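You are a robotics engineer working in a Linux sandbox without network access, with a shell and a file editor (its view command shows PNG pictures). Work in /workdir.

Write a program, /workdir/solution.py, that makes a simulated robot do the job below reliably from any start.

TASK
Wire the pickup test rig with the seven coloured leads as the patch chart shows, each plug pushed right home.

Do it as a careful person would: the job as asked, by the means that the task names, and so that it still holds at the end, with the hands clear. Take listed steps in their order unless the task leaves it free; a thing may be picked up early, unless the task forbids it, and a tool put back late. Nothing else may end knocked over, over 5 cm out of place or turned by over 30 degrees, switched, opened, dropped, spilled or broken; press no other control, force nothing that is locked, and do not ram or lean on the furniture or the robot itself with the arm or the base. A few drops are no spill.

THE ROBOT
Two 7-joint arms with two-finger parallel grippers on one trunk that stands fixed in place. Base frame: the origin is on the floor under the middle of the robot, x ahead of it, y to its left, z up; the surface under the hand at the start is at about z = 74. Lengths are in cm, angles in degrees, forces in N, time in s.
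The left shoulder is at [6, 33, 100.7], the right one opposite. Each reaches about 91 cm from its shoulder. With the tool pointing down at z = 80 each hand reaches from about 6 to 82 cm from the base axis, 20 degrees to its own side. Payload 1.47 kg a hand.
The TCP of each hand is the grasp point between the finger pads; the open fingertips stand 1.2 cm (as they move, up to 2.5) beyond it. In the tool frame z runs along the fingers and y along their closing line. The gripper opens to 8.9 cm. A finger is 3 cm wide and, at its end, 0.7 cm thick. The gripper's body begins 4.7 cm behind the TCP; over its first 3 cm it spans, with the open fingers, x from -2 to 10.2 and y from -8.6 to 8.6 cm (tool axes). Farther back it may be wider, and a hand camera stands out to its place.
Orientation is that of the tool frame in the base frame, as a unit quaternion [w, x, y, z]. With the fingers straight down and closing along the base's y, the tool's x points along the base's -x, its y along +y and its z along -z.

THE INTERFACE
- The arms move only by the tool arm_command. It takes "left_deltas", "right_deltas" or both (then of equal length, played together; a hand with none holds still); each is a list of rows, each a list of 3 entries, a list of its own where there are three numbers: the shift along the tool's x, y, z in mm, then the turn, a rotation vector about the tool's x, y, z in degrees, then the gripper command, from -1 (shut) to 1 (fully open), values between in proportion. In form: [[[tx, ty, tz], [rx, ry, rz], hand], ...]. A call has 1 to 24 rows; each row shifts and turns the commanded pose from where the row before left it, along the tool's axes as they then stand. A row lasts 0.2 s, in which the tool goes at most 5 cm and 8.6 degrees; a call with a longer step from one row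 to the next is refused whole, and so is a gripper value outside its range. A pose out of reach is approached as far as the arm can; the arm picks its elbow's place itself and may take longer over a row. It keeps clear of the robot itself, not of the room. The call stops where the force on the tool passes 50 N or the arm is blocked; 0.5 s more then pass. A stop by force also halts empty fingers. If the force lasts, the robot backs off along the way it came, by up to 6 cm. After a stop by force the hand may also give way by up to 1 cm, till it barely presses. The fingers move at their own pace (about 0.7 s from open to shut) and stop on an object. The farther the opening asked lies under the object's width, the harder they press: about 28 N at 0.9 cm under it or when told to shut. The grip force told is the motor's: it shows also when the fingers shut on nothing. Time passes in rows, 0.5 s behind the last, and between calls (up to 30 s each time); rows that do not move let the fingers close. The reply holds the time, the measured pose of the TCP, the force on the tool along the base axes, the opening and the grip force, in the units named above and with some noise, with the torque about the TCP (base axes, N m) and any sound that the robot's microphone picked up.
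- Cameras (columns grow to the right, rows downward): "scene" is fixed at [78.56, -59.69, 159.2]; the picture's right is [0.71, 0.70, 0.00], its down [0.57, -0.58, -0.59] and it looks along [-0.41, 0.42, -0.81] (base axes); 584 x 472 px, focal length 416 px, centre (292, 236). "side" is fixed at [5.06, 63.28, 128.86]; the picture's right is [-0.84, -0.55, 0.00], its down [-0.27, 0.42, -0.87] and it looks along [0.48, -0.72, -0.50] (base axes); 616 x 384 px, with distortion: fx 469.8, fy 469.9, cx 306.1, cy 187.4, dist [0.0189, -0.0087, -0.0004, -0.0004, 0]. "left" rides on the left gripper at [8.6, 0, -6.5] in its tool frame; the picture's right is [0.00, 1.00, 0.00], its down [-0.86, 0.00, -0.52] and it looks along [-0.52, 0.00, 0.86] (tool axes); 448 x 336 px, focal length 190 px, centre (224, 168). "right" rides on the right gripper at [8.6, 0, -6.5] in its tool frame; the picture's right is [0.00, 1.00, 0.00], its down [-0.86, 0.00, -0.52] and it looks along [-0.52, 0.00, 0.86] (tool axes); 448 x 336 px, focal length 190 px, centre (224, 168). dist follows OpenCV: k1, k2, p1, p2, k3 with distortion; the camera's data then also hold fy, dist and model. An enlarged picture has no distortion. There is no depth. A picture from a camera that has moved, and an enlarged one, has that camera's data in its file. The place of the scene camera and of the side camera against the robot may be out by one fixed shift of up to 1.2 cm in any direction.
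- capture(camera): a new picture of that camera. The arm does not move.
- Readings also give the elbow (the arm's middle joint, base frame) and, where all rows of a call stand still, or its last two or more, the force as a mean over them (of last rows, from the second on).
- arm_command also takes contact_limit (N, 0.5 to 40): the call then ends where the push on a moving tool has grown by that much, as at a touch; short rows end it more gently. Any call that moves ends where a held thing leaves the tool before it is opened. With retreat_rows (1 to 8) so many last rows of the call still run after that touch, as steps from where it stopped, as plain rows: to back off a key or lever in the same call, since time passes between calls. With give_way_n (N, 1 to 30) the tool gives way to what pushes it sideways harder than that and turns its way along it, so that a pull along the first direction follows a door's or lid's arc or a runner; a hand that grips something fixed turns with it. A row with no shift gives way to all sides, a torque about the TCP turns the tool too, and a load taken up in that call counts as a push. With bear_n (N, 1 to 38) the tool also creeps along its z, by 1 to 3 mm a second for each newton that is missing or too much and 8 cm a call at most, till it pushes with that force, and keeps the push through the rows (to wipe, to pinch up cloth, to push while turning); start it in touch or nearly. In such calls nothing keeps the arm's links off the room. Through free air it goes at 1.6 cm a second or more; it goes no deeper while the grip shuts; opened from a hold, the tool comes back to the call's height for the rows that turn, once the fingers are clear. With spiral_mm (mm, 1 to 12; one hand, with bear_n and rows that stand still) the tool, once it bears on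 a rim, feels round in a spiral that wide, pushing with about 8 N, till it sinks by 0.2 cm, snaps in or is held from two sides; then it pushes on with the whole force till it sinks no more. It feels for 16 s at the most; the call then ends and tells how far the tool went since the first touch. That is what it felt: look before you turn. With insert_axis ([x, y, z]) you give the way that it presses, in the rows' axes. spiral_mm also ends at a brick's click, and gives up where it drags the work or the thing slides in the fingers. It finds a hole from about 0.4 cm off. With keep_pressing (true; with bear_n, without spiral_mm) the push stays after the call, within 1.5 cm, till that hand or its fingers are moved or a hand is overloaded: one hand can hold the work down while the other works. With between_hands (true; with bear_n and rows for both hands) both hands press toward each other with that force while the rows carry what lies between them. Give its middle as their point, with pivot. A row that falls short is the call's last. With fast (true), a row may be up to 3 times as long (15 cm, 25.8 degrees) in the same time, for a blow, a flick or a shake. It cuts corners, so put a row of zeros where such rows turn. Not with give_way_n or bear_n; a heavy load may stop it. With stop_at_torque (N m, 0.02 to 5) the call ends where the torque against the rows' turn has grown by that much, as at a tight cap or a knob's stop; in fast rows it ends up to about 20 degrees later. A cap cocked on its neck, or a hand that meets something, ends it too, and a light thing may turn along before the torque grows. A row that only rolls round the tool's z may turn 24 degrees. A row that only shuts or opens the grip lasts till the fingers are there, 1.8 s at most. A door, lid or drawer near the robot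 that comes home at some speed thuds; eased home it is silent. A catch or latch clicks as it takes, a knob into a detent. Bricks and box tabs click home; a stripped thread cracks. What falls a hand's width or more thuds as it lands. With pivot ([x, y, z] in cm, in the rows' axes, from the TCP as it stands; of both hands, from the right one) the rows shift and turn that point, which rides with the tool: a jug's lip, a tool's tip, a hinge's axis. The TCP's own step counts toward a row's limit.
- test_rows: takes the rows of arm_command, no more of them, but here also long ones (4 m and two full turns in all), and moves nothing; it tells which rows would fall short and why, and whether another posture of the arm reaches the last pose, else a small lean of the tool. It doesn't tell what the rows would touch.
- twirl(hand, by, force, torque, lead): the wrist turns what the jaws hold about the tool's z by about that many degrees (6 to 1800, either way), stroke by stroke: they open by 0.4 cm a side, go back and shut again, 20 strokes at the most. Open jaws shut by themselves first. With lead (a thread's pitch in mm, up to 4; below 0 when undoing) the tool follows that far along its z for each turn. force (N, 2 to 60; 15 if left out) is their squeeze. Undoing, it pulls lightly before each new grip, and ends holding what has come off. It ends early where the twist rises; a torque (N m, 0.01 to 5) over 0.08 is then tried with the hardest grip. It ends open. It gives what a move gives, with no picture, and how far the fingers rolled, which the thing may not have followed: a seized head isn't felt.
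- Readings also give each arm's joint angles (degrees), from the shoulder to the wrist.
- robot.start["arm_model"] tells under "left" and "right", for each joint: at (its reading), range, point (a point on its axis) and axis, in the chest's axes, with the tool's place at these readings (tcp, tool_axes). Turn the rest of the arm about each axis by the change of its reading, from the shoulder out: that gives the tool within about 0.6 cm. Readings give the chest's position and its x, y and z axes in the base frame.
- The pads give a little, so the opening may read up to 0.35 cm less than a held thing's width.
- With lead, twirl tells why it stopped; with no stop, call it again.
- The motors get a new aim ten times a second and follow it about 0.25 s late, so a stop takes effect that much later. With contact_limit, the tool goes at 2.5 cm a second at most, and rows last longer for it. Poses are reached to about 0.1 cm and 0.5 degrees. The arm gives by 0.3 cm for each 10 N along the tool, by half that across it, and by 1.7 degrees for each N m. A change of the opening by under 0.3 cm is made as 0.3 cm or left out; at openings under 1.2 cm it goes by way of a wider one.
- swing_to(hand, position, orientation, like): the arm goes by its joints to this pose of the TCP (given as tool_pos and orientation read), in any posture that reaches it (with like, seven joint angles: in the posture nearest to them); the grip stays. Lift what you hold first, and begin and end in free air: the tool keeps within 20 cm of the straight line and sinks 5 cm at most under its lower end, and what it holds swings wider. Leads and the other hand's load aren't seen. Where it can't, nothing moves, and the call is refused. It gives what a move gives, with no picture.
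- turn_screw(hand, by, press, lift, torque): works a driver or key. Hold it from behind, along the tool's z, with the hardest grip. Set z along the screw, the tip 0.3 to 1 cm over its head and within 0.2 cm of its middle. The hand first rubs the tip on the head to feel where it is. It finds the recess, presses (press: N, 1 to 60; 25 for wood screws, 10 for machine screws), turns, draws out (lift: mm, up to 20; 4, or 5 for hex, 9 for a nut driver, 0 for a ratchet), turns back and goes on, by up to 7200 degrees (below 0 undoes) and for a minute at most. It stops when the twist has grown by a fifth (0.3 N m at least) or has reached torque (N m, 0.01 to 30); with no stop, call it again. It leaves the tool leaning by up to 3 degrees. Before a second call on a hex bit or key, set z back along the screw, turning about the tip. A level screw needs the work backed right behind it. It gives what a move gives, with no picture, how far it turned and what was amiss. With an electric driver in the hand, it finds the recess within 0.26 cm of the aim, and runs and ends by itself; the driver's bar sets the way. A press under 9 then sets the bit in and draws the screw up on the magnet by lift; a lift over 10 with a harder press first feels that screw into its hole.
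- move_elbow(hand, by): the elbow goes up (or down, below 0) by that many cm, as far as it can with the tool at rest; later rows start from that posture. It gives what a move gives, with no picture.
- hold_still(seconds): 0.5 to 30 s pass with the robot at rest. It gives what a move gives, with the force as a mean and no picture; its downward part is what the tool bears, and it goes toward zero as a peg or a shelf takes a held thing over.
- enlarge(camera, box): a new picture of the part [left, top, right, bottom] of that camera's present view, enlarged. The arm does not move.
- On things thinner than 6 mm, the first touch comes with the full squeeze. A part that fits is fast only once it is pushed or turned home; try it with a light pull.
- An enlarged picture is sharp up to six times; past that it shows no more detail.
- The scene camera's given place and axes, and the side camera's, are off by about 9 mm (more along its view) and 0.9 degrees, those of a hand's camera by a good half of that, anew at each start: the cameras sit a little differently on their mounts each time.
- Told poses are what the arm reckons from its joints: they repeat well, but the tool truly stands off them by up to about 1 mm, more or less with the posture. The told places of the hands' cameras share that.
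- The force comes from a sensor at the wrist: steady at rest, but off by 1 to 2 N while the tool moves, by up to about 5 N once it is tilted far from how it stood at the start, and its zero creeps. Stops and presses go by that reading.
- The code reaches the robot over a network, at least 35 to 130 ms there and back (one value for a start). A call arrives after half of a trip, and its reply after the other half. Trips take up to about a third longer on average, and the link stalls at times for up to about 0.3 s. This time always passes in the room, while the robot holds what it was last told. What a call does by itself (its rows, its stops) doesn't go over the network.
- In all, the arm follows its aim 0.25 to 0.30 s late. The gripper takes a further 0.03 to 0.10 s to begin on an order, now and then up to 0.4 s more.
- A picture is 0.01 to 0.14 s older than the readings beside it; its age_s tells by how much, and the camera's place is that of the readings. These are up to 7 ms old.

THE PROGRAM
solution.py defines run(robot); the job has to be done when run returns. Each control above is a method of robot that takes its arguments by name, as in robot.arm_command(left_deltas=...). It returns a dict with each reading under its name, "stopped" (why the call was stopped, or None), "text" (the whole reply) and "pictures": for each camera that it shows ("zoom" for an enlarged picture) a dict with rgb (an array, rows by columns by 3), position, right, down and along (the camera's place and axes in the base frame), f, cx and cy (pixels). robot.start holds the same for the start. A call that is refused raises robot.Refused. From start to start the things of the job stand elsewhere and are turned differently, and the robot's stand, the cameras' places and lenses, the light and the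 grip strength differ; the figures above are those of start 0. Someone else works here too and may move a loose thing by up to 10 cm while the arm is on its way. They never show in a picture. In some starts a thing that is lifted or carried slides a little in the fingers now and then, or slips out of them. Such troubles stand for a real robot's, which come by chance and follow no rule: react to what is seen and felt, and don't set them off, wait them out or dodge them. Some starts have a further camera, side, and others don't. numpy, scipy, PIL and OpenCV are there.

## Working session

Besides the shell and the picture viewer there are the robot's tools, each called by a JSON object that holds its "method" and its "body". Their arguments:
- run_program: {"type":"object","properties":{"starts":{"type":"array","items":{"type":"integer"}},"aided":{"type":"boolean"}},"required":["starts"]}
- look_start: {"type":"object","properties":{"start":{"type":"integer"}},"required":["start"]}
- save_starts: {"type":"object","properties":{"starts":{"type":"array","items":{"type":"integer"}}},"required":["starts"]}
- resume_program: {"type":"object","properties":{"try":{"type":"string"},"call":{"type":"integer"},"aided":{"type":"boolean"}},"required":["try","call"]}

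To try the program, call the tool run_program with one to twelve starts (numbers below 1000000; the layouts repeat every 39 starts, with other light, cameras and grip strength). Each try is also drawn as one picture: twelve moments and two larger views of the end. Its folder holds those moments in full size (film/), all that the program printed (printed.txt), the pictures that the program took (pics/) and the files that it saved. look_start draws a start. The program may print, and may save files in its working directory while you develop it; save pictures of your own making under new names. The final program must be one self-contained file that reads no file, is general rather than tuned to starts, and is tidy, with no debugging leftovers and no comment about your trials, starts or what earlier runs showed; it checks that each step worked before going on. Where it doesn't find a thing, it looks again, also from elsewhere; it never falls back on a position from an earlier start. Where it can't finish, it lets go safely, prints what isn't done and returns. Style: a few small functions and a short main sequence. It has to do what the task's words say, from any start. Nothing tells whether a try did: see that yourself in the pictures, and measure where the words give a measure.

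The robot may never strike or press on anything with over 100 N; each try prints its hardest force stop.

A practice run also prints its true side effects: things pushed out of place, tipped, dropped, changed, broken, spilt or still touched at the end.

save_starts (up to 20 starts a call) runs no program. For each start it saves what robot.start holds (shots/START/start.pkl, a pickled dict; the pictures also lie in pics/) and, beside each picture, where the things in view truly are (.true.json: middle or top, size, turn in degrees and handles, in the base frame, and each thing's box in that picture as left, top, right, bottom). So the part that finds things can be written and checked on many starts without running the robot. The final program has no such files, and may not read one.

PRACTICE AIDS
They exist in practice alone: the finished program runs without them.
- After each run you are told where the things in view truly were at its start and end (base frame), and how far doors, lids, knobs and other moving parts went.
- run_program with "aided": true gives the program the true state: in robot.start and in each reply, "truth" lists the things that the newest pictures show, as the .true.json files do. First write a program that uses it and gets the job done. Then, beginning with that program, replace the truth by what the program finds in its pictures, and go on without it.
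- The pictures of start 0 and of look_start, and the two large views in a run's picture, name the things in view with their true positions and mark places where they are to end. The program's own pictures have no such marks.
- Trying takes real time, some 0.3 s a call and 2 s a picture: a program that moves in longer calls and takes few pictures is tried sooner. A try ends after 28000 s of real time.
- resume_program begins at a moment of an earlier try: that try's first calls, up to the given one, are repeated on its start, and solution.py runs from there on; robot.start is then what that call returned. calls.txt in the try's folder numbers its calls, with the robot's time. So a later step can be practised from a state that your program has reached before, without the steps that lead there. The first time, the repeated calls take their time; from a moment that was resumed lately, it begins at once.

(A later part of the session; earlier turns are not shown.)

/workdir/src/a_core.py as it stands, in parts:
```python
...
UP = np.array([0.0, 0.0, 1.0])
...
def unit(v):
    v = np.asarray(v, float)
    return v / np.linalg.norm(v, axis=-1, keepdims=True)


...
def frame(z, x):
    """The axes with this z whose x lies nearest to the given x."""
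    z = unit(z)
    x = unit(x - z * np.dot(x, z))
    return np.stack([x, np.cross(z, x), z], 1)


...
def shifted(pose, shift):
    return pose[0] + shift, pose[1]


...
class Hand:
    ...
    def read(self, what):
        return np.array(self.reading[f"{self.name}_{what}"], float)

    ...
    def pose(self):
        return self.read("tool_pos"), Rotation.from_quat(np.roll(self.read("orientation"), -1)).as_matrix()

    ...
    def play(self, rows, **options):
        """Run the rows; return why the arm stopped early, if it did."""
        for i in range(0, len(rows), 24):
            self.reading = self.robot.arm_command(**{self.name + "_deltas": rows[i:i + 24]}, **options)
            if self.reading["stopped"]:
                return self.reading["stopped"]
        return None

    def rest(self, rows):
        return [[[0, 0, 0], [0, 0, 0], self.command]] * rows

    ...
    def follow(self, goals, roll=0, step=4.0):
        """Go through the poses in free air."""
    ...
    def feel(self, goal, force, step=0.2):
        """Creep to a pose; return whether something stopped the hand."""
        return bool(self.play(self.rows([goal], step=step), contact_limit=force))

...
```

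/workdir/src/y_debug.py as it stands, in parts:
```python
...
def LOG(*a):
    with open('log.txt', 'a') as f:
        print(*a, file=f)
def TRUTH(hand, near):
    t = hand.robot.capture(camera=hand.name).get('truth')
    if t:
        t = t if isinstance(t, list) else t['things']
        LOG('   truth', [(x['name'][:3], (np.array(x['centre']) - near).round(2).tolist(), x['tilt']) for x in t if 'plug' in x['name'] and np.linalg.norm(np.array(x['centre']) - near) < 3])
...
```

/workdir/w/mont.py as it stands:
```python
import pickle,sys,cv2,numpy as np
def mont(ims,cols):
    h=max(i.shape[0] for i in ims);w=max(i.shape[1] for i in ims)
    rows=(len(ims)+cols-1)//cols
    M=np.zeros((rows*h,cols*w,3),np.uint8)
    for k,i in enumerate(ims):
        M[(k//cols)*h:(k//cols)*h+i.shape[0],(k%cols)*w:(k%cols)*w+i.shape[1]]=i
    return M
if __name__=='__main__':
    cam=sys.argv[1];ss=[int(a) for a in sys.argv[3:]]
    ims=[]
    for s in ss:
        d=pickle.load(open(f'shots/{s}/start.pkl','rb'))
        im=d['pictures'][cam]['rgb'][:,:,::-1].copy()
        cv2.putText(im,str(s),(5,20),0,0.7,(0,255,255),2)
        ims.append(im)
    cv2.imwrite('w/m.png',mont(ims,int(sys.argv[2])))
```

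```bash
cd /workdir && cat src/b_rig.py src/c_plugs.py
```

```text
# ---------------------------------------------------------------- the rig

# Sockets in the rig's frame: the selector's row, then the pickups' row and the meter.
PITCH, ROW_GAP, RIG_HEIGHT = 5.0, 6.2, 3.8
SOCKETS = {name: (0.0, -PITCH * i, 0.0) for i, name in enumerate(["1", "2", "3", "4", "5", "6", "OUT"])}
SOCKETS.update({name: (ROW_GAP, -PITCH * i, 0.0) for i, name in enumerate("ABCDEF")})
SOCKETS["IN"] = (ROW_GAP, -34.7, 0.0)
SOCKET_PLAN = np.array(list(SOCKETS.values()))
# Its parts as (near, far, right, left, top): selector, board, pickups, meter.
BLOCKS = [(-3.6, 1.7, -32.4, 2.3, 0), (2.9, 16.7, -28.4, 3.3, 0), (9.7, 16.7, -28.4, 3.6, 1.8),
          (2.2, 12.4, -38.0, -31.2, 0)]


class Rig:
    def __init__(self, x, y, z, yaw):
        self.origin, self.yaw, self.axes = np.array([x, y, z]), yaw, turn(UP, yaw)
        self.table = z - RIG_HEIGHT
        self.seated = {}                            # socket: colour of the plug in it

    def at(self, local):
        return self.origin + np.asarray(local, float) @ self.axes.T

    def local(self, points):
        return (points - self.origin) @ self.axes

    def socket(self, name):
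        return self.at(SOCKETS[name])

    def clearance(self, points):
        """How far each point is from the rig and the plugs in it."""
        plugs = [(x - 0.6, x + 0.6, y - 0.6, y + 0.6, 3.6) for x, y, _ in map(SOCKETS.get, self.seated)]
        x, y, z = np.moveaxis(self.local(points), -1, 0)
        return np.min([np.max([near - x, x - far, right - y, y - left, z - top], 0)
                       for near, far, right, left, top in BLOCKS + plugs], 0)


def ring_scores(view, points, cell):
    """How much darker each point is than a socket's ring about it: all round, and on average."""
    image = view.sample(view.rgb[..., 2].astype(np.float32), points)
    n = int(0.7 / cell)
    dx, dy = np.mgrid[-n:n + 1, -n:n + 1] * cell
    radius, angle = np.hypot(dx, dy), np.arctan2(dy, dx)
    ring = (radius > 0.42) & (radius < 0.62)
    masks = [radius < 0.22] + [ring & (np.cos(angle - k * np.pi / 4) > 0.9) for k in range(8)]
    hole, *sectors = [cv2.filter2D(image, -1, (m / m.sum()).astype(np.float32)) for m in masks]
    mean = np.mean(sectors, 0)
    return (np.min(sectors, 0) - hole) / (mean + 10), mean - hole


def spot_rig(view, top):
    """The rig whose sockets best match the rings in a wide view, or None."""
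    cell = 0.1
    points = grid(np.r_[view.position[:2] + [8, 0], top], (30, 45), cell)
    score = ndimage.maximum_filter(np.clip(ring_scores(view, points, cell)[0], 0, 0.3), 7)[::2, ::2]
    points, best = points[::2, ::2], (0, None)
    for yaw in np.arange(-15, 15.1, 1):
        offsets = np.round((SOCKET_PLAN @ turn(UP, yaw).T)[:, :2] / (2 * cell)).astype(int)
        total = cv2.blur(sum(np.roll(score, -o, (0, 1)) for o in offsets) / len(offsets), (3, 3))
        at = np.unravel_index(total.argmax(), total.shape)
        if total[at] > best[0]:
            best = (total[at], Rig(*points[at], yaw))
    return best[1] if best[0] > 0.12 else None


def socket_pixels(view, rig, reach):
    """(index, pixel) of each socket that shows within reach of where it is expected."""
    cell, found = 0.04, []
    for i, expected in enumerate(rig.at(SOCKET_PLAN)):
        points = grid(expected, reach + 0.8, cell)
        pixels = view.project(points[[0, 0, -1, -1], [0, -1, 0, -1]])
        score, contrast = (s[20:-20, 20:-20] for s in ring_scores(view, points, cell))
        a, b = np.unravel_index(score.argmax(), score.shape)
        if score[a, b] > 0.2 and pixels.min() > 0 and np.all(pixels < view.rgb.shape[1::-1]):
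            near = np.hypot(*(np.indices(score.shape) - np.reshape([a, b], (2, 1, 1)))) * cell < 0.25
            weight = np.maximum(contrast - 0.7 * contrast[a, b], 0) * near
            found.append((i, view.project(np.tensordot(weight, points[20:-20, 20:-20], 2) / weight.sum())))
    return found


def fit_mount(views, rig):
    """The camera's mounting error and the rig's pose that explain several views of the sockets."""
    x = np.r_[np.zeros(6), rig.origin, rig.yaw]
    for reach in (1.6, 0.4):
        seen = [(v.picture, socket_pixels(View(v.picture, x[:6]), Rig(*x[6:]), reach)) for v in views]
        seen = [(picture, *map(np.array, zip(*found))) for picture, found in seen if len(found) >= 6]
        if len(seen) < 4:
            raise Setback("too few views of the sockets")

        def misfit(x):
            places = Rig(*x[6:]).at(SOCKET_PLAN)
            return np.concatenate([(View(picture, x[:6]).project(places[index]) - pixels).ravel()
                                   for picture, index, pixels in seen] + [x[:6]])

        x = least_squares(misfit, x, loss="soft_l1").x
    if np.median(np.abs(misfit(x))) > 1.5:
        raise Setback("the views of the sockets disagree")
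    return x[:6], Rig(*x[6:])


# ---------------------------------------------------------------- finding plugs

# A plug along its axis, from the middle of its barrel.
BARREL, RADIUS, TIP, RELIEF = 1.3, 0.69, 4.3, -2.3
# Each lead's colour over the bench's: logarithms of the ratios in red, green and blue.
SHADES = {"red": (-0.01, -0.65, -0.49), "blue": (-0.85, -0.41, 0.26), "yellow": (0.15, 0.15, -0.8),
          "green": (-0.77, -0.05, -0.23), "white": (0.16, 0.29, 0.51), "orange": (0.17, -0.16, -0.5),
          "purple": (-0.33, -0.59, 0.24)}
Plug = namedtuple("Plug", "centre axis")


def ramp(x, low, high):
    return np.clip((x - low) / (high - low), 0, 1)


def split_light(logs):
    light = np.mean(logs, -1, keepdims=True)
    return logs - light, light


def log_image(rgb):
    return np.log(cv2.GaussianBlur(rgb.astype(np.float32), (0, 0), 0.7) + 8)


def over_bench(rgb, tint):
    """A picture's hue and lightness against the bench's, whose hue is about tint."""
    hue, light = split_light(log_image(rgb))
    for _ in range(2):
        bench = np.linalg.norm(hue - tint, axis=2) < 0.08
        if bench.mean() > 0.03:
            tint = np.median(hue[bench], 0)
    light = light[..., 0]
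    usual = np.percentile(light[bench] if bench.mean() > 0.03 else light, 60)
    weight = (bench & (np.abs(light - usual) < 0.35)).astype(np.float32)
    level = ((cv2.blur(light * weight, (61, 61)) + 0.05 * usual) / (cv2.blur(weight, (61, 61)) + 0.05))
    return hue - tint, light - level


def likeness(hue, light, colour):
    """From 0 to 1, how much each pixel has this colour; only white is told by its lightness too."""
    wanted, lightness = split_light(np.array(SHADES[colour]))
    if colour == "white":
        hue, wanted = hue + 0.4 * light[..., None], wanted + 0.4 * lightness
    along = hue @ wanted / (wanted @ wanted)
    across = np.linalg.norm(hue - along[..., None] * wanted, axis=2) / np.linalg.norm(wanted)
    grey = max(split_light(np.array(SHADES["white"]))[0] @ wanted / (wanted @ wanted), 0) * (colour != "white")
    return (ramp(along, 0.2 + 0.8 * grey, 0.7 + 0.3 * grey) * ramp(across / np.maximum(along, 0.6), 0.5, 0.27)
            * ramp(light, -2.2, -1.7))


def plug_maps(view, colour):
    """Per pixel: is it the barrel's colour, is it black, is it anything but bench."""
    hue, light = over_bench(view.rgb, view.tint)
    barrel = likeness(hue, light, colour)
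    black = ramp(light, -0.3, -0.8) * (1 - barrel)
    thing = ramp(np.linalg.norm(hue, axis=2) + 0.3 * np.abs(light), 0.08, 0.2)
    return np.dstack([barrel, black, thing]).astype(np.float32)


ALONG, ACROSS = np.mgrid[-2.4:5:0.14, -1.12:1.13:0.14]


def plug_misfit(view, maps, plug):
    """What a view shows about a plug less what it should: barrel, strain relief and pin."""
    ray = unit(plug.centre - view.position)
    side = np.cross(plug.axis, ray)
    sine = max(np.linalg.norm(side), 0.2)
    seen = view.sample(maps, plug.centre + ALONG[..., None] * plug.axis + ACROSS[..., None] * side / sine)
    cap = np.sqrt(np.maximum(RADIUS ** 2 - ACROSS ** 2, 0)) * (plug.axis @ ray) / sine
    ends = np.where(ALONG * cap < 0, np.where(np.abs(ACROSS) > 0.35, np.abs(cap), 0), np.abs(cap))

    def inside(distance):
        return ramp(distance, -0.15, 0.15)

    barrel = inside(RADIUS - np.abs(ACROSS)) * inside(BARREL + ends - np.abs(ALONG))
    relief = inside(0.3 - np.abs(ACROSS)) * inside(-BARREL - ends - 0.1 - ALONG) * inside(ALONG - RELIEF - 0.1)
    pin = inside(0.32 - np.abs(ACROSS)) * inside(TIP - ALONG)
    near_pin = (ALONG > BARREL + ends + 0.2) & (np.abs(ACROSS) < 0.7)
    return ((seen[..., 0] - barrel) * (np.abs(ALONG) < 2.3), (seen[..., 1] - 1) * relief,
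            (seen[..., 2] - pin) * near_pin * 0.5)


def plug_cost(sights, plug):
    return np.mean([sum(np.sum(m ** 2) for m in plug_misfit(*sight, plug)) for sight in sights]) / 183


def fit_plug(sights, guess, slides, swings):
    """The pose that best explains the views, shifted from guess along slides and with its axis bent along swings."""
    def posed(x):
        bend = x[len(slides):] @ swings / 3
        return Plug(guess.centre + x[:len(slides)] @ slides + bend * BARREL / 2, unit(guess.axis + bend))

    def misfit(x):
        return np.concatenate([m.ravel() for sight in sights for m in plug_misfit(*sight, posed(x))] + [x])

    x = np.zeros(len(slides) + len(swings))
    for _ in range(12):
        jac = np.stack([(misfit(x + d) - misfit(x - d)) / 0.1 for d in 0.05 * np.eye(len(x))], 1)
        change = np.linalg.lstsq(jac, -misfit(x), rcond=None)[0]
        x += min((change * k for k in (0.5, 1, 2, 4)), key=lambda c: np.sum(misfit(x + c) ** 2))
        if np.abs(change).max() < 0.005:
            break
    return posed(x)


def find_plugs(views, colour, centre, half, heights):
    """The plugs of a colour that the views agree on, the best match first."""
    sights = [(view, plug_maps(view, colour)) for view in views]
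    layers, scores = np.stack([grid(np.r_[centre[:2], z], half, 0.25) for z in heights]), []
    for view, maps in sights:
        size = 0.35 * view.f / np.linalg.norm(view.position - centre)
        blob = cv2.GaussianBlur(maps[..., 0], (0, 0), size) - cv2.GaussianBlur(maps[..., 0], (0, 0), 4 * size)
        scores.append([view.sample(blob, layer) for layer in layers])
    axes = [unit(heading(a) + UP * rise) for rise in (0, -0.6, -1.7) for a in range(0, 360, 20)] + [-UP]
    found = []
    for at in peaks(np.mean(scores, 0), 9, 0.28)[:8]:
        guess = min((Plug(layers[at], axis) for axis in axes), key=lambda p: plug_cost(sights, p))
        if plug_cost(sights, guess) < 0.8:
            plug = fit_plug(sights, guess, np.eye(3), frame(guess.axis, np.array([0.1, 0.2, 1]))[:, :2].T)
            found.append((plug_cost(sights, plug), plug))
    plugs = []
    for cost, plug in sorted(found, key=lambda f: f[0]):
        if cost < 0.4 and all(np.linalg.norm(plug.centre - other.centre) > 1.2 for other in plugs):
            plugs.append(plug)
            LOG('   found', colour, round(cost, 2), plug.centre, plug.axis)
    return plugs
```

```bash
cd /workdir && cat src/d_hold.py src/e_work.py src/y_debug.py src/z_main.py
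```

```text
# ---------------------------------------------------------------- holds

GAP, SKIN = 2.7, 0.4                                # the opening before a grasp; the fingertips' rounding
SLANT = 35                                          # between the fingers and a plug that they push home
LANE = -9.5                                         # the free strip before the selector, in the rig's frame
Grasp = namedtuple("Grasp", "cost plug held pose")


def gripper_outline():
    """Points SKIN inside the gripper and its camera, in the tool frame."""
    zs, thick, wide = np.array([(-22, 4.2, 4.6), (-14, 4, 4.8), (-9, 3.2, 5), (-4.7, 2.3, 6.1), (-2, 0, GAP / 2 + 1.7),
                                (1.2, 0, GAP / 2 + 1.1), (2.1, 0, GAP / 2 + 0.3)]).T
    points = [(x, y, z) for x, z in [(8, -6.4), (10, -7.5), (11.6, -9.5), (9, -12), (-6.6, -9.4), (-6.6, -14)]
              for y in (-1.6, 0, 1.6)]
    for z, i, j in product(np.r_[-22:-8:2, -7.7:1.5:1, 2.1], (-1, 0, 1), (-1, 1)):
        points.append((i * 1.15, j * np.interp(z, zs, wide), z))
        if z < -4:
            points.append((i * np.interp(z, zs, thick), j * 3, z))
    return np.array(points)


OUTLINE = gripper_outline()


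def hold(angle, depth, flipped=False):
    """Where a plug lies in the tool frame when the fingers meet its barrel at this angle and depth."""
    sine, cosine = np.sin(np.radians(angle)) * (-1 if flipped else 1), np.cos(np.radians(angle))
    axis = np.array([sine, 0, cosine])
    return Plug(2.1 * UP + 0.15 * axis - (1.15 * abs(cosine) - depth) * frame(axis, -UP)[:, 0], axis)


def holding(held, plug, back):
    """The tool pose that puts the held plug at this place, with the gripper on the side back."""
    axes = frame(plug.axis, back) @ frame(held.axis, -UP).T
    return plug.centre - axes @ held.centre, axes


def room(rig, pose):
    """How far the gripper at a pose stays off the table and off the rig."""
    points = pose[0] + OUTLINE @ pose[1].T
    return points[:, 2].min() - rig.table - SKIN, rig.clearance(points).min() - SKIN


class Clutter:
    """What else stands or lies on the table about a place."""
    CELL, HALF = 0.25, 24

    def __init__(self, rig, views, centre):
        self.centre = np.r_[centre[:2], rig.table + 0.4]
        points = grid(self.centre, self.HALF, self.CELL)
        bench = np.max([view.sample(1 - plug_maps(view, "red")[..., 2], points) for view in views], 0)
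        seen = np.sum([view.sample(np.ones(view.rgb.shape[:2], np.float32), points) for view in views], 0) > 1.5
        self.covered = (1 - bench) * seen
        bulky = (self.covered > 0.5) & (rig.clearance(points) > 3) & (rig.local(points)[..., 0] > LANE - 5)
        bulky = ndimage.binary_opening(bulky, cv2.getStructuringElement(cv2.MORPH_ELLIPSE, (9, 9)))
        bulky[0, 0] = True
        self.distance = (ndimage.distance_transform_edt(~bulky) - ndimage.distance_transform_edt(bulky)) * self.CELL

    def value(self, plan, points):
        cells = ((points - self.centre)[:, :2] + self.HALF) / self.CELL
        return ndimage.map_coordinates(plan, cells.T, order=1, mode="nearest")

    def cost(self, pose):
        """Grows as the gripper nears bulky things or its fingertips come down on something."""
        points = pose[0] + OUTLINE @ pose[1].T
        height = points[:, 2] - self.centre[2]
        nearest = np.min(self.value(self.distance, points) + 0.4 * np.maximum(height - 13, 0))
        low = height < 1
        return 2 * max(2.5 - nearest, 0) + (3 * self.value(self.covered, points[low]).mean() if low.any() else 0)


def grasps(rig, clutter, plugs, angles, flips):
    """The clear ways to take one of the plugs, the best first."""
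    found = []
    for plug, angle, flipped, roll in product(plugs, angles, flips, range(-180, 180, 20)):
        back = turn(plug.axis, roll) @ frame(plug.axis, UP + [1e-3, 0, 0])[:, 0]
        for depth in (0.8, 0.5, 0.2):
            held = hold(angle, depth, flipped)
            pose = holding(held, plug, back)
            table, boxes = np.minimum(room(rig, pose), room(rig, shifted(pose, -3 * pose[1][:, 2])))
            if table > 0 and boxes > 0.2:
                cost = (clutter.cost(pose) + (abs(roll) / 60) ** 2 * (1.2 + plug.axis[2]) + 2 * (1 + pose[1][2, 2])
                        + max(1 - boxes, 0) - depth)
                found.append(Grasp(cost, plug, held, pose))
                break
    return sorted(found, key=lambda grasp: grasp.cost)


def upright(rig, socket, height):
    """A plug standing over a socket, its tip so high above the rim."""
    return Plug(rig.socket(socket) + UP * (height + TIP), -UP)


def leans(rig, socket, held):
    """The sides to which the gripper can lean over a socket, the best first."""
    wanted = (150, 165, 135, 180, 120, -165) if SOCKETS[socket][0] == 0 else (-90, -75, -105, -60, -120)
    home = upright(rig, socket, BARREL - TIP)
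    sides = [rig.axes @ heading(angle) for angle in wanted]
    return [side for side in sides if room(rig, holding(held, home, side))[1] > -0.1]


# ---------------------------------------------------------------- the bench

WORK_HEIGHT = 74.0
HANG = 24                                           # a plug lifted so high has the other just clear of the table
LOOKOUTS = [(-5, 14), (12, 16), (-5, -42), (10, -48), (-9, -5), (-9, -25), (8, -5), (8, -25), (3, 30), (3, -62)]


class Bench:
    """The two hands, the rig, and where each lead was last seen."""

    def __init__(self, robot):
        self.left, self.right = Hand(robot, "left"), Hand(robot, "right")
        self.rig, self.busy, self.places = None, None, {}
        self.left.park()
        self.right.park()

    def use(self, hand):
        """Give this hand the bench, from its parking place and with the other out of its way."""
        (self.busy or hand).park()
        self.busy = hand
        return hand

    def hands_for(self, place):
        return (self.left, self.right) if self.rig.local(place)[1] > 3 else (self.right, self.left)


def find_rig(bench):
    hand = bench.use(bench.right)
    for x, y, distance in [(47, -5, 46), (45, -18, 40), (45, 10, 40), (55, -5, 40), (35, -5, 40)]:
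        view = hand.look_from(np.array([x, y, WORK_HEIGHT + RIG_HEIGHT]), distance, (0.1, 0), 1.3)
        rig = view and spot_rig(view, WORK_HEIGHT + RIG_HEIGHT)
        if rig:
            return rig
    raise Setback("the rig is not in sight")


def calibrate(bench, hand, rig):
    """Learn from the sockets how the hand's camera sits and tints; return the rig as this hand sees it."""
    side, middle = bench.use(hand).side, rig.at([3, -17, 0])
    stations = [(32, 0, (0.15, 0)), (28, -50, (0, -0.15)), (36, 0, (0.4, 0)), (28, 35, (0.1, -0.3)), (30, -25, (0.05, -0.5))]
    views = [hand.look_from(middle, distance, (x, y * side), 1.6, (azimuth * side, 0))
             for distance, azimuth, (x, y) in stations]
    views = [view for view in views if view]
    hand.mount, rig = fit_mount(views, rig)
    strip = grid(rig.at([LANE, -15, -RIG_HEIGHT]), (3, 12), 0.5)
    colours = np.vstack([View(view.picture, hand.mount).sample(view.rgb, strip).reshape(-1, 3) for view in views])
    hand.tint = np.median(split_light(np.log(colours[colours.min(1) > 30] + 8.0))[0], 0)
    return rig


def settled(rig, plug):
    """The plug, laid flat on the table if it nearly is."""
    if plug.centre[2] < rig.table + RADIUS + 0.35 and abs(plug.axis[2]) < 0.22:
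        return Plug(np.r_[plug.centre[:2], rig.table + RADIUS], unit(plug.axis * [1, 1, 0]))
    return plug


def views_of(bench, place, distance, zoom):
    """Views of a place from three sides, none from behind the rig."""
    ahead = max(0.1, (bench.rig.local(place)[0] - 12) / distance)
    slants = [(ahead, -0.45), (ahead, 0.45), (ahead + 0.4, 0), (3 * ahead - 0.6, 0)]
    for hand in bench.hands_for(place):
        bench.use(hand)
        views = list(islice(filter(None, (hand.look_from(place, distance, slant, zoom) for slant in slants)), 3))
        if len(views) >= 2:
            return views
    return []


def loose_plugs(bench, views, colour, place, half):
    rig = bench.rig
    plugs = find_plugs(views, colour, place, half, rig.table + np.arange(RADIUS, 10, 0.5)) if views else []
    return [settled(rig, plug) for plug in plugs if -17 < rig.local(plug.centre)[0] < 32 and not any(
        np.linalg.norm(plug.centre - upright(rig, socket, BARREL - TIP).centre) < 1.5 for socket in rig.seated)][:2]


def locate(bench, colour):
    """The loose plugs of a lead and the clutter about them: where it was last seen, or else anywhere."""
    rig = bench.rig
    lookouts = [rig.at([x, y, -RIG_HEIGHT]) for x, y in LOOKOUTS]
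    while True:
        if colour in bench.places:
            place = bench.places.pop(colour)
            views = views_of(bench, place, 33, 2.0)
            plugs = loose_plugs(bench, views, colour, place, 13)
            if plugs:
                bench.places[colour] = np.mean([plug.centre for plug in plugs], 0)
                return plugs, Clutter(rig, views, bench.places[colour])
        if not lookouts:
            raise Setback(f"the {colour} lead is not in sight")
        place = lookouts.pop(0)
        views = views_of(bench, place, 38, 1.7)
        for other in [colour] + [c for c in SHADES if c not in bench.places and c not in rig.seated.values() and c != colour]:
            plugs = loose_plugs(bench, views, other, place, 16)
            if plugs:
                bench.places[other] = np.mean([plug.centre for plug in plugs], 0)


# ---------------------------------------------------------------- taking and laying

def refit(hand, colour, plug, zoom, slides, swings):
    """The plug as a close look shows it, or None if it isn't there."""
    view = hand.look(plug.centre + plug.axis, zoom)
    sights = [(view, plug_maps(view, colour))]
    found = fit_plug(sights, plug, np.array(slides), np.reshape(swings, (-1, 3)))
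    LOG('   refit', round(plug_cost(sights, found), 2), (found.centre - plug.centre) @ frame(plug.axis, hand.pose[1][:, 0]), (found.axis - plug.axis) @ frame(plug.axis, hand.pose[1][:, 0]))
    return found if plug_cost(sights, found) < 0.5 else None


def check_grip(hand, colour):
    if abs(hand.read("finger_gap") - 2 * RADIUS) > 0.25:
        raise Setback(f"the {colour} plug is not in the fingers")


def in_hand(hand, colour, held):
    """Where the plug lies in the tool frame, after any slide or swivel between the pads."""
    check_grip(hand, colour)
    position, axes = hand.pose
    axis, across = axes @ held.axis, axes[:, 1]
    plug = refit(hand, colour, Plug(position + axes @ held.centre, axis), 2.4, [axis, across], [np.cross(axis, across)])
    if not plug:
        raise Setback(f"the {colour} plug sits badly in the fingers")
    return Plug((plug.centre - position) @ axes * [1, 0, 1], plug.axis @ axes)


def standoff(pose, distance):
    return shifted(pose, -distance * pose[1][:, 2])


def take(bench, hand, colour, grasp, route):
    """Look at the plug once more from close by, grasp it and lift it a little."""
    hand.open_to(GAP + 1)
    hand.follow(*route)
    axis, sight = grasp.plug.axis, unit(grasp.plug.centre - hand.pose[0] - hand.pose[1] @ LENS)
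    plane = frame(UP if axis[2] == 0 else sight, axis)[:, :2].T
    plug = refit(hand, colour, grasp.plug, 3, plane, plane[1:])
    if not plug:
        raise Setback(f"the {colour} plug has moved")
    hand.open_to(GAP)
    pose = holding(grasp.held, plug, -grasp.pose[1][:, 2])
    hand.follow([standoff(pose, 1.5)], step=1.5)
    if hand.feel(pose, 4):
        LOG('   touched', (hand.pose[0] - pose[0]))
        hand.follow([shifted(hand.pose, 0.12 * UP)])
    hand.open_to(0)
    hand.follow([shifted(hand.pose, 2 * UP)], step=1)
    check_grip(hand, colour)


def let_go(hand):
    hand.open_to(GAP)
    hand.follow([standoff(hand.pose, 5)], step=1)


def carrying(rig, held, x, y, height, azimuth, dip=0):
    """The tool pose that holds the plug from above at this place by the rig, its tip dipped so far."""
    ahead = rig.axes @ heading(azimuth)
    axis = ahead * np.cos(np.radians(dip)) - UP * np.sin(np.radians(dip))
    return holding(held, Plug(rig.at([x, y, height - RIG_HEIGHT]), axis), UP)


def lay_poses(rig, grasp, socket):
    """From the grasp to just over the strip before the selector, the tip to the left."""
    held = grasp.held
    if socket in rig.seated:
        y = SOCKETS[socket][1]
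        return [shifted(grasp.pose, 6 * UP), carrying(rig, held, LANE - 2, y + 9, 9, 100),
                carrying(rig, held, LANE, y + 11, RADIUS + 1, 90)]
    y = np.clip(rig.local(grasp.plug.centre)[1] + 10, -20, 5)
    return [shifted(grasp.pose, HANG * UP), carrying(rig, held, LANE + 1, y - 16, HANG, 90),
            carrying(rig, held, LANE, y - 6, 8, 90), carrying(rig, held, LANE, y, RADIUS + 1, 90)]


def relay(bench, colour, plugs, clutter, socket):
    """Lay one of the plugs before the selector, where the right hand can take it aslant."""
    rig = bench.rig
    options = grasps(rig, clutter, plugs, (90, 70, 110, 50), (False, True))
    for hand in bench.hands_for(plugs[0].centre):
        bench.use(hand)
        for grasp in options[:8]:
            way = lay_poses(rig, grasp, socket)
            route = hand.route(standoff(grasp.pose, 6), [grasp.pose] + way)
            if route:
                LOG(' relay', hand.name, round(grasp.cost, 1), grasp.held.axis, grasp.pose[1][:, 2])
                take(bench, hand, colour, grasp, route)
                hand.follow(way, step=2)
                bench.places[colour] = hand.pose[0]
                hand.feel(shifted(hand.pose, -1.2 * UP), 3)
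                let_go(hand)
                SNAP(bench)
                return
    raise Setback(f"no hand can take the {colour} lead")


# ---------------------------------------------------------------- plugging

def fetch_poses(rig, grasp, socket, first):
    """From the grasp to the strip before the socket; a lead's first plug trails the other along it from the left."""
    held, y, now = grasp.held, SOCKETS[socket][1], rig.local(grasp.plug.centre)[1]
    if not first:
        return [shifted(grasp.pose, 4 * UP), carrying(rig, held, LANE, now, 11, 90, 35)]
    entry = max(y + 22, min(now, 14))
    return [shifted(grasp.pose, HANG * UP), carrying(rig, held, LANE + 1, entry, HANG, 80),
            carrying(rig, held, LANE - 3, entry - 16, 11, 130, 50), carrying(rig, held, LANE - 3, y - 6, 9, 130, 50)]


def approach_poses(rig, held, socket, side, first):
    """From the strip to just over the socket; the way to the far row leads over the cords."""
    x, y, _ = SOCKETS[socket]
    if first:
        over = [carrying(rig, held, -5, y, 11, bearing(side), 70), holding(held, upright(rig, socket, 2.5), side)]
    else:
        over = [carrying(rig, held, -4, y + 5, 19, 30, 40), carrying(rig, held, x, y, 19, -50, 45),
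                holding(held, upright(rig, socket, 5), side)]
    return over + [holding(held, upright(rig, socket, 0.5), side)]


def heard(hand):
    return "click" in str(hand.reading.get("heard", ""))


def push_home(bench, colour, socket, held, side):
    rig, hand = bench.rig, bench.right

    def height():
        position, axes = hand.pose
        return (position + axes @ (held.centre + TIP * held.axis) - rig.socket(socket))[2]

    v = hand.look(rig.socket(socket) + UP * 2, 2.5)
    LOG('   hover', v.project(rig.socket(socket)).round(), v.project(hand.pose[0] + hand.pose[1] @ (held.centre + TIP * held.axis)).round(), hand.read('joint angles').round())
    p0 = hand.pose[0]
    s = hand.play(hand.rest(2), bear_n=18, spiral_mm=5, insert_axis=held.axis.tolist())
    LOG('   spiral', s[30:80] if s else s, round(height(), 2), (hand.pose[0] - p0) @ frame(UP, side), hand.read('force'), hand.reading.get('heard'))
    depth = -height()
    if depth < 1.3:
        raise Setback('not in')
    hand.look(rig.socket(socket) + UP * 1.5, 3)
    hand.open_to(GAP - 0.5)
    home = upright(rig, socket, BARREL - TIP)
    axes = hand.pose[1]
    centre = hand.pose[0] + axes @ held.centre
    top = np.r_[centre[:2], max(centre[2], home.centre[2]) + BARREL]
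    pose = (top + UP * (SKIN + 0.3) - axes @ [1.0, 0, 2.1], axes)
    hand.follow([shifted(hand.pose, UP * (pose[0] - hand.pose[0])[2]), pose], step=1)
    refit(hand, colour, home, 3, [UP, axes[:, 1]], [])
    TRUTH(hand, rig.socket(socket))
    hand.open_to(0)
    p0 = hand.pose[0]
    s = hand.play(hand.rest(10), bear_n=20, insert_axis=(-UP @ axes).tolist())
    LOG('   press', s, hand.pose[0] - p0, hand.read('force'), hand.read('finger_gap'), hand.reading.get('heard'))
    hand.open_to(GAP - 0.5)
    refit(hand, colour, home, 3, [UP, axes[:, 1]], [])
    TRUTH(hand, rig.socket(socket))
    hand.follow([standoff(hand.pose, 5)], step=1)


def plug_in(bench, colour, socket):
    rig, hand = bench.rig, bench.right
    first = colour not in rig.seated.values()
    plugs, clutter = locate(bench, colour)
    bench.use(hand)
    for grasp in [g for g in grasps(rig, clutter, plugs, (SLANT,), (False,)) if g.cost < 6][:5]:
        fetch = fetch_poses(rig, grasp, socket, first)
        for side in leans(rig, socket, grasp.held)[:3]:
            route = hand.route(standoff(grasp.pose, 6), [grasp.pose] + fetch + approach_poses(rig, grasp.held, socket, side, first))
            if route:
                LOG(' take', round(grasp.cost, 1), rig.local(grasp.plug.centre), grasp.plug.axis, grasp.pose[1][:, 2], grasp.held.centre, round(bearing(side)))
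                take(bench, hand, colour, grasp, route)
                hand.follow(fetch, step=2)
                SNAP(bench)
                held = in_hand(hand, colour, grasp.held)
                for pose in approach_poses(rig, held, socket, side, first):
                    hand.follow([pose], step=2)
                    SNAP(bench)
                push_home(bench, colour, socket, held, side)
                SNAP(bench)
                rig.seated[socket] = colour
                bench.places[colour] = rig.at([LANE + 1, SOCKETS[socket][1] + 10, -RIG_HEIGHT + 1])
                return True
    relay(bench, colour, plugs, clutter, next((s for s in rig.seated if rig.seated[s] == colour), socket))
    return False

np.set_printoptions(precision=2, suppress=True, linewidth=200)
import os
LOGF = []
def LOG(*a):
    with open('log.txt', 'a') as f:
        print(*a, file=f)
def TRUTH(hand, near):
    t = hand.robot.capture(camera=hand.name).get('truth')
    if t:
        t = t if isinstance(t, list) else t['things']
        LOG('   truth', [(x['name'][:3], (np.array(x['centre']) - near).round(2).tolist(), x['tilt']) for x in t if 'plug' in x['name'] and np.linalg.norm(np.array(x['centre']) - near) < 3])
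def SNAP(bench, cam='scene', w=105):
    robot = bench.right.robot
    c = robot.start['pictures'][cam]
    d = bench.rig.at([-3, -15, 5]) - c['position']
    u = np.array([c['cx'] + c['f'] * (d @ c['right']) / (d @ c['along']), c['cy'] + c['f'] * (d @ c['down']) / (d @ c['along'])])
    H, W = c['rgb'].shape[:2]; h = w * H / W
    u = np.clip(u, [w, h], [W - w, H - h])
    robot.enlarge(camera=cam, box=[u[0] - w, u[1] - h, u[0] + w, u[1] + h])

def run(robot):
    bench = Bench(robot)
    rig = find_rig(bench)
    calibrate(bench, bench.left, rig)
    bench.rig = calibrate(bench, bench.right, rig)
    LOG(bench.rig.origin, bench.right.tint, bench.left.tint)
    for colour, ends in [("red", "3A"), ("blue", "1B"), ("yellow", "5C"), ("green", "2D"), ("white", "6E"), ("orange", "4F"), ("purple", ["OUT", "IN"])]:
        for socket in ends:
            LOG(colour, socket, bench.right.reading['t'])
            for attempt in range(4):
                try:
                    if plug_in(bench, colour, socket):
                        break
                except Setback as e:
                    LOG('SETBACK', e, bench.right.read('joint angles'))
                    SNAP(bench)
                    return
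```

```bash
cd /workdir; cat runs/015_start0/log.txt | cut -c1-220; ls runs/015_start0/pics | tail -30; cat w/ms.py
```

```text
[42.9   3.53 77.88] [ 0.18  0.03 -0.21] [ 0.16  0.05 -0.21]
red 3 60.4
   found red 0.06 [41.6  15.78 74.7 ] [ 1.   -0.04 -0.03]
   found red 0.07 [40.81 11.83 74.68] [ 0.99 -0.11 -0.03]
   found green 0.09 [39.3  21.31 74.68] [ 0.92  0.39 -0.02]
   found green 0.1 [38.14 24.15 74.69] [ 0.94  0.34 -0.03]
   found white 0.2 [51.72 29.23 74.81] [-0.99  0.12  0.07]
   found white 0.21 [51.15 25.1  74.78] [-0.99  0.13  0.01]
   found red 0.05 [40.81 11.81 74.66] [ 0.99 -0.1  -0.03]
   found red 0.06 [41.61 15.77 74.63] [ 1.   -0.04 -0.03]
 take 0.7 [-1.25 12.24 -3.11] [ 1.   -0.04 -0.  ] [ 0.82 -0.04 -0.57] [-0.52  0.    2.65] 150
   refit 0.04 [ 0.    0.03 -0.16] [ 0.  0. -0.]
   refit 0.08 [ 0.04  0.02 -0.08] [ 0.06  0.   -0.  ]
   hover [226. 112.] [224. 127.] [ 161.  -25. -104.  134.  -75.   67.  -45.]
   spiral None -0.45 [ 0.31 -0.24 -0.93] [-0.1  0.3  5.5] None
SETBACK not in [ 164.9  -28.5 -106.5  132.9  -75.8   70.6  -41.9]
053_zoom.json
053_zoom.png
059_zoom.json
059_zoom.png
063_zoom.json
063_zoom.png
066_zoom.json
066_zoom.png
074_zoom.json
074_zoom.png
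077_zoom.json
077_zoom.png
081_zoom.json
081_zoom.png
091_zoom.json
091_zoom.png
101_zoom.json
101_zoom.png
102_zoom.json
102_zoom.png
105_zoom.json
105_zoom.png
107_zoom.json
107_zoom.png
109_zoom.json
109_zoom.png
110_zoom.json
110_zoom.png
113_zoom.json
113_zoom.png
# montage of scene-camera snaps (and optionally others) of a run: ms.py RUN cols width slice [all]
import sys,glob,os,json
sys.path.insert(0,'/workdir/w')
from mont import *
d=sorted(glob.glob('/workdir/runs/*'))[-1] if sys.argv[1]=='-' else sorted(glob.glob(f'/workdir/runs/{sys.argv[1]}*'))[0]
cols=int(sys.argv[2]);W=int(sys.argv[3])
sc=np.array(json.load(open(d+'/pics/000_scene.json'))['position'])
fs=sorted([f for f in glob.glob(d+'/pics/*.png') if '/000_' not in f],key=lambda f:int(os.path.basename(f).split('_')[0]))
if len(sys.argv)<6:fs=[f for f in fs if np.linalg.norm(np.array(json.load(open(f[:-3]+'json')).get('position',sc))-sc)<1] 
n=len(fs);fs=eval('fs['+sys.argv[4]+']');ims=[]
for f in fs:
    im=cv2.imread(f);im=cv2.resize(im,(W,int(im.shape[0]*W/im.shape[1])),interpolation=cv2.INTER_AREA)
    cv2.putText(im,os.path.basename(f)[:-4],(3,14),0,0.5,(0,255,255),1);ims.append(im)
cv2.imwrite('/workdir/w/m.png',mont(ims,cols));print(d,n)
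```

View /workdir/w/m.png

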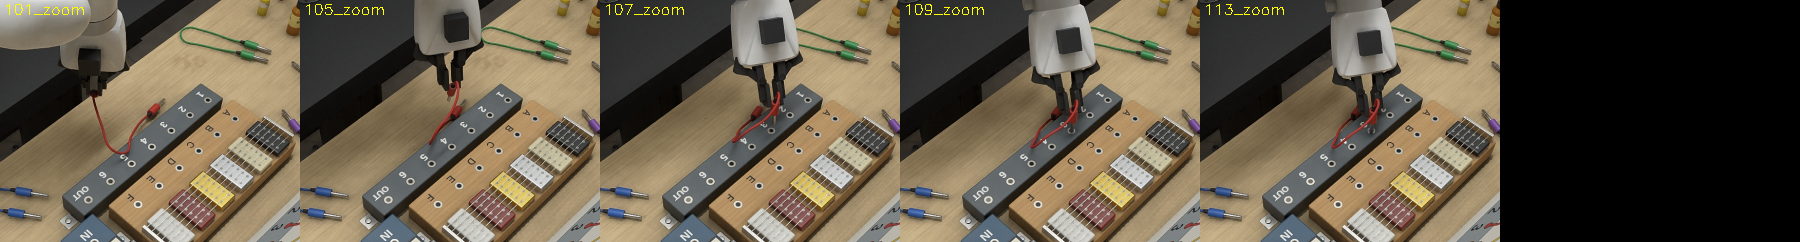

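View /workdir/start0/pics/000_scene.png

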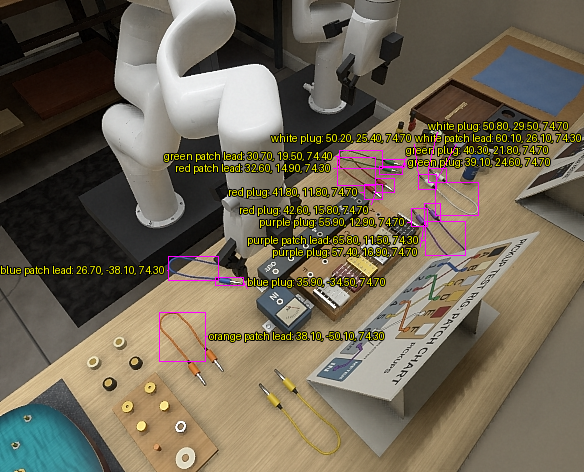

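```bash
cd /workdir && python3 -c "
import cv2,numpy as np
a=cv2.imread('runs/015_start0/pics/102_zoom.png');b=cv2.imread('runs/015_start0/pics/110_zoom.png')
print(a.shape,b.shape)
s=2
a=cv2.resize(a,None,fx=s,fy=s,interpolation=cv2.INTER_CUBIC);b=cv2.resize(b,None,fx=s,fy=s,interpolation=cv2.INTER_CUBIC)
for p,c in(((226,112),(0,255,0)),((224,127),(255,0,0))): cv2.drawMarker(b,(p[0]*s,p[1]*s),c,0,12,1)
cv2.imwrite('w/m1.png',np.hstack([a,b]))
"; cat runs/015_start0/calls.txt | tail -14 | cut -c1-200
```

```text
(336, 448, 3) (336, 448, 3)
80 116.1 s arm_command
81 122.8 s arm_command
82 128.3 s arm_command
83 128.4 s enlarge
84 128.5 s enlarge
85 130.8 s arm_command
86 130.9 s enlarge
87 132.7 s arm_command
88 132.8 s enlarge
89 134.1 s arm_command
90 134.2 s enlarge
91 134.3 s enlarge
92 151.7 s arm_command
93 151.8 s enlarge
```

View /workdir/w/m1.png

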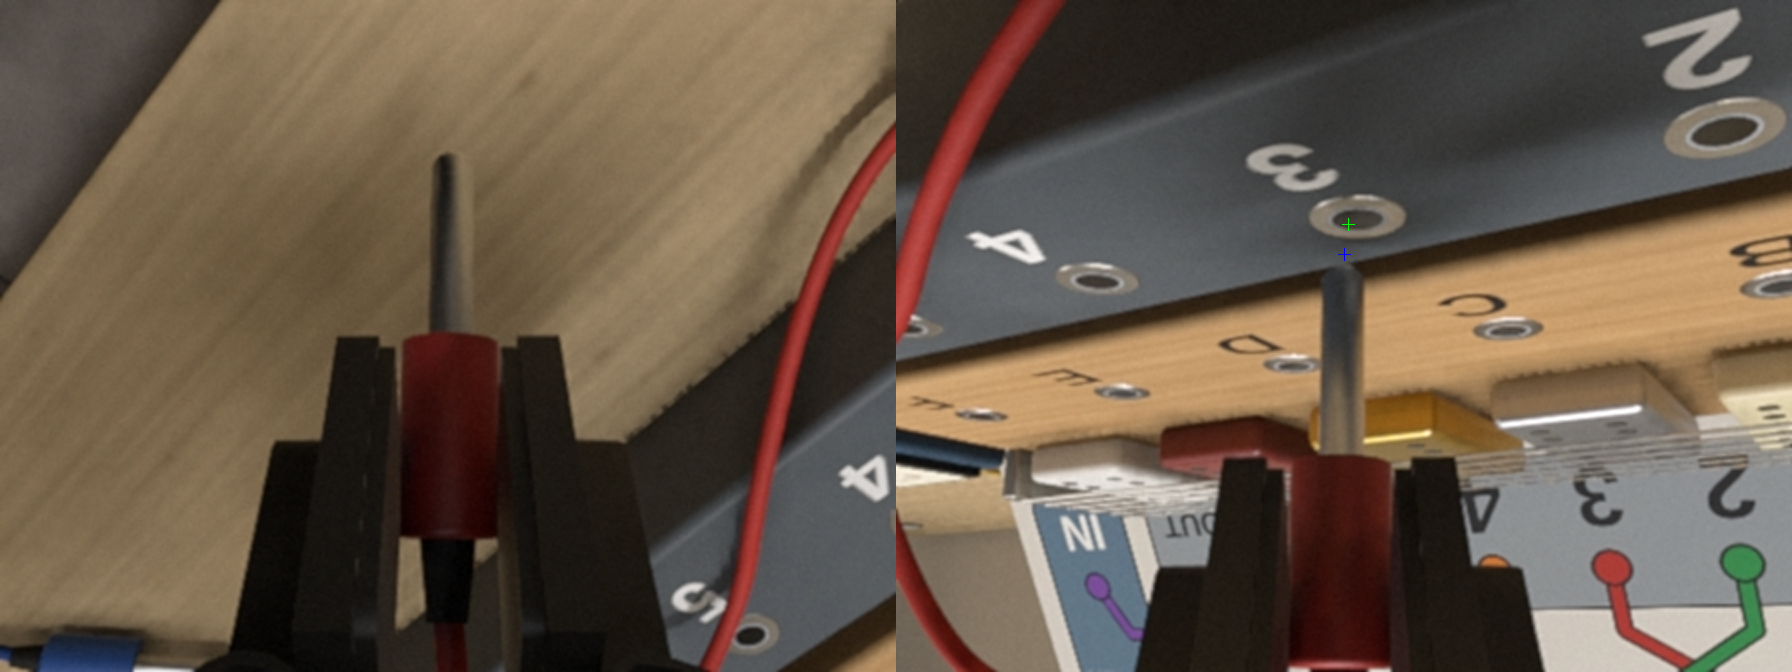

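```bash
cd /workdir && cat w/build.sh && cat > src/z_t3.py <<'EOF'

def run(robot):
    hand = Hand(robot, 'right'); hand.command = -1.0
    p0, axes = hand.pose
    side = unit(-axes[:, 2] * [1, 1, 0]); F = frame(UP, side)
    axis = (-UP @ axes).tolist()
    TRUTH(hand, np.array([43., -6.5, 77.85]))
    def trial(origin, off, mm, n=9):
        hand.follow([(origin + F @ [off[0], off[1], 0], axes)], step=1)
        t = hand.reading['t']
        if mm:
            s = hand.play(hand.rest(2), bear_n=n, spiral_mm=mm, insert_axis=axis)
        else:
            s = hand.feel(shifted(hand.pose, -1.6 * UP), 3)
        d = (hand.pose[0] - origin) @ F
        LOG(off, mm, round(hand.reading['t'] - t, 1), d, hand.read('force') @ F, str(s)[:150])
        end = hand.pose[0]
        hand.follow([(np.r_[end[:2], origin[2]], axes)], step=0.7)
        return np.r_[end[:2], origin[2]] if d[2] < -1.2 else None
    o = trial(p0, (0.5, -0.15), 6)
    if o is None: o = trial(p0, (0.5, 0.15), 6)
    if o is None: return
    TRUTH(hand, np.array([43., -6.5, 77.85]))
    for off, mm in [((0, 0), 0), ((0.1, 0), 0), ((0.2, 0), 0), ((-0.2, 0), 0), ((0.3, 0), 0), ((0, .2), 0), ((0.4, 0), 5), ((-0.55, 0), 5), ((-0.55, 0), 8), ((0.7, 0), 8), ((0.7, 0), 12), ((-1.0, 0), 12), ((0.3, 0), 12)]:
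        trial(o, off, mm)
    TRUTH(hand, np.array([43., -6.5, 77.85]))
EOF
cat src/a_core.py src/b_rig.py src/c_plugs.py src/d_hold.py src/e_work.py src/y_debug.py src/z_t3.py > solution.py
```

```text
cd /workdir; cat src/a_core.py src/b_rig.py src/c_plugs.py src/d_hold.py src/e_work.py src/y_debug.py src/z_main.py > solution.py; python3 -c "import ast;ast.parse(open('solution.py').read())"
```

{"method": "resume_program", "body": {"try": "015_start0", "call": 89, "aided": true}}

```text
start 0: the program ran to its end; ended at 327 s after 51 calls; force stops 0; side effects: tr red lead a is still touched; picture: runs/016_start0/film.png
truly, at the start (base frame, cm): green patch lead middle [30.7, 19.5, 74.4]; green plug middle [39.1, 24.6, 74.7], turned -70.0 degrees; green plug middle [40.3, 21.8, 74.7], turned -67.0 degrees; red patch lead middle [32.6, 14.9, 74.3]; red plug middle [42.6, 15.8, 74.7], turned -93.0 degrees; red plug middle [41.8, 11.8, 74.7], turned -96.0 degrees; white patch lead middle [60.1, 26.1, 74.3]; white plug middle [50.8, 29.5, 74.7], turned 82.0 degrees; white plug middle [50.2, 25.4, 74.7], turned 82.0 degrees; purple patch lead middle [65.8, 11.5, 74.3]; purple plug middle [57.4, 16.9, 74.7], turned 69.0 degrees; purple plug middle [55.9, 12.9, 74.7], turned 69.0 degrees; blue patch lead middle [26.7, -38.1, 74.3]; blue plug middle [33.6, -31.0, 74.7], turned -56.0 degrees; blue plug middle [35.9, -34.5, 74.7], turned -56.0 degrees; orange patch lead middle [38.1, -50.1, 74.3]
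truly, at the end (base frame, cm): green patch lead middle [30.8, 19.4, 74.3]; green plug middle [39.3, 24.3, 74.7], turned -72.0 degrees; green plug middle [40.5, 21.4, 74.7], turned -67.0 degrees; red patch lead middle [42.7, -10.7, 80.2]; red plug middle [42.5, -5.5, 83.3], turned 73.0 degrees; red plug middle [36.2, -2.1, 74.8], turned -161.0 degrees; white patch lead middle [60.1, 26.1, 74.3]; white plug middle [50.8, 29.5, 74.7], turned 82.0 degrees; white plug middle [50.2, 25.4, 74.7], turned 82.0 degrees; purple patch lead middle [65.8, 11.5, 74.3]; purple plug middle [57.4, 16.9, 74.7], turned 69.0 degrees; purple plug middle [55.9, 12.9, 74.7], turned 69.0 degrees; blue patch lead middle [26.7, -38.1, 74.3]; blue plug middle [33.6, -31.0, 74.7], turned -56.0 degrees; blue plug middle [35.9, -34.5, 74.7], turned -56.0 degrees; orange patch lead middle [38.1, -50.1, 74.3]
```

```bash
cd /workdir && cat $(ls -d runs/* | tail -1)/log.txt | cut -c1-260
```

```text
   truth []
(0.5, -0.15) 6 4.4 [ 0.48 -0.27 -2.4 ] [-1.5  -0.39 -0.6 ] stopped in row 2 (right hand): it sank and bears again, or is held from two sides; the commanded pose is now the measured one
   truth []
(0, 0) 0 2.7 [ 0.02  0.   -1.55] [-1.3   0.07 -0.2 ] True
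(0.1, 0) 0 2.5 [ 0.05 -0.02 -1.51] [-1.4   0.25  0.1 ] True
(0.2, 0) 0 2.4 [ 0.12 -0.08 -1.44] [-1.02 -0.23 -0.1 ] True
(-0.2, 0) 0 1.6 [-0.16 -0.03 -0.51] [-0.76 -0.08  0.  ] True
(0.3, 0) 0 2.4 [ 0.18  0.02 -1.4 ] [-1.31  0.29 -0.2 ] True
(0, 0.2) 0 1.5 [ 0.09  0.17 -0.53] [-0.22 -0.01 -0.3 ] True
(0.4, 0) 5 13.5 [ 0.07  0.03 -2.62] [-1.61 -1.02  0.1 ] stopped in row 2 (right hand): it sank and bears again, or is held from two sides; the commanded pose is now the measured one
(-0.55, 0) 5 17.7 [-0.37 -0.39 -1.14] [1.45 2.31 7.3 ] None
(-0.55, 0) 8 17.9 [-0.96 -0.43 -1.55] [0.79 1.25 4.8 ] None
(0.7, 0) 8 18.3 [ 0.15 -0.05 -1.94] [-1.02 -1.04  7.5 ] None
(0.7, 0) 12 18.5 [ 0.7  -0.08 -3.66] [-0.13  0.84  6.7 ] None
(-1.0, 0) 12 19.7 [-0.82 -0.6  -3.61] [1.48 0.03 6.3 ] None
(0.3, 0) 12 19.4 [ 0.73 -0.42 -3.6 ] [0.58 1.82 7.6 ] None
   truth []
```

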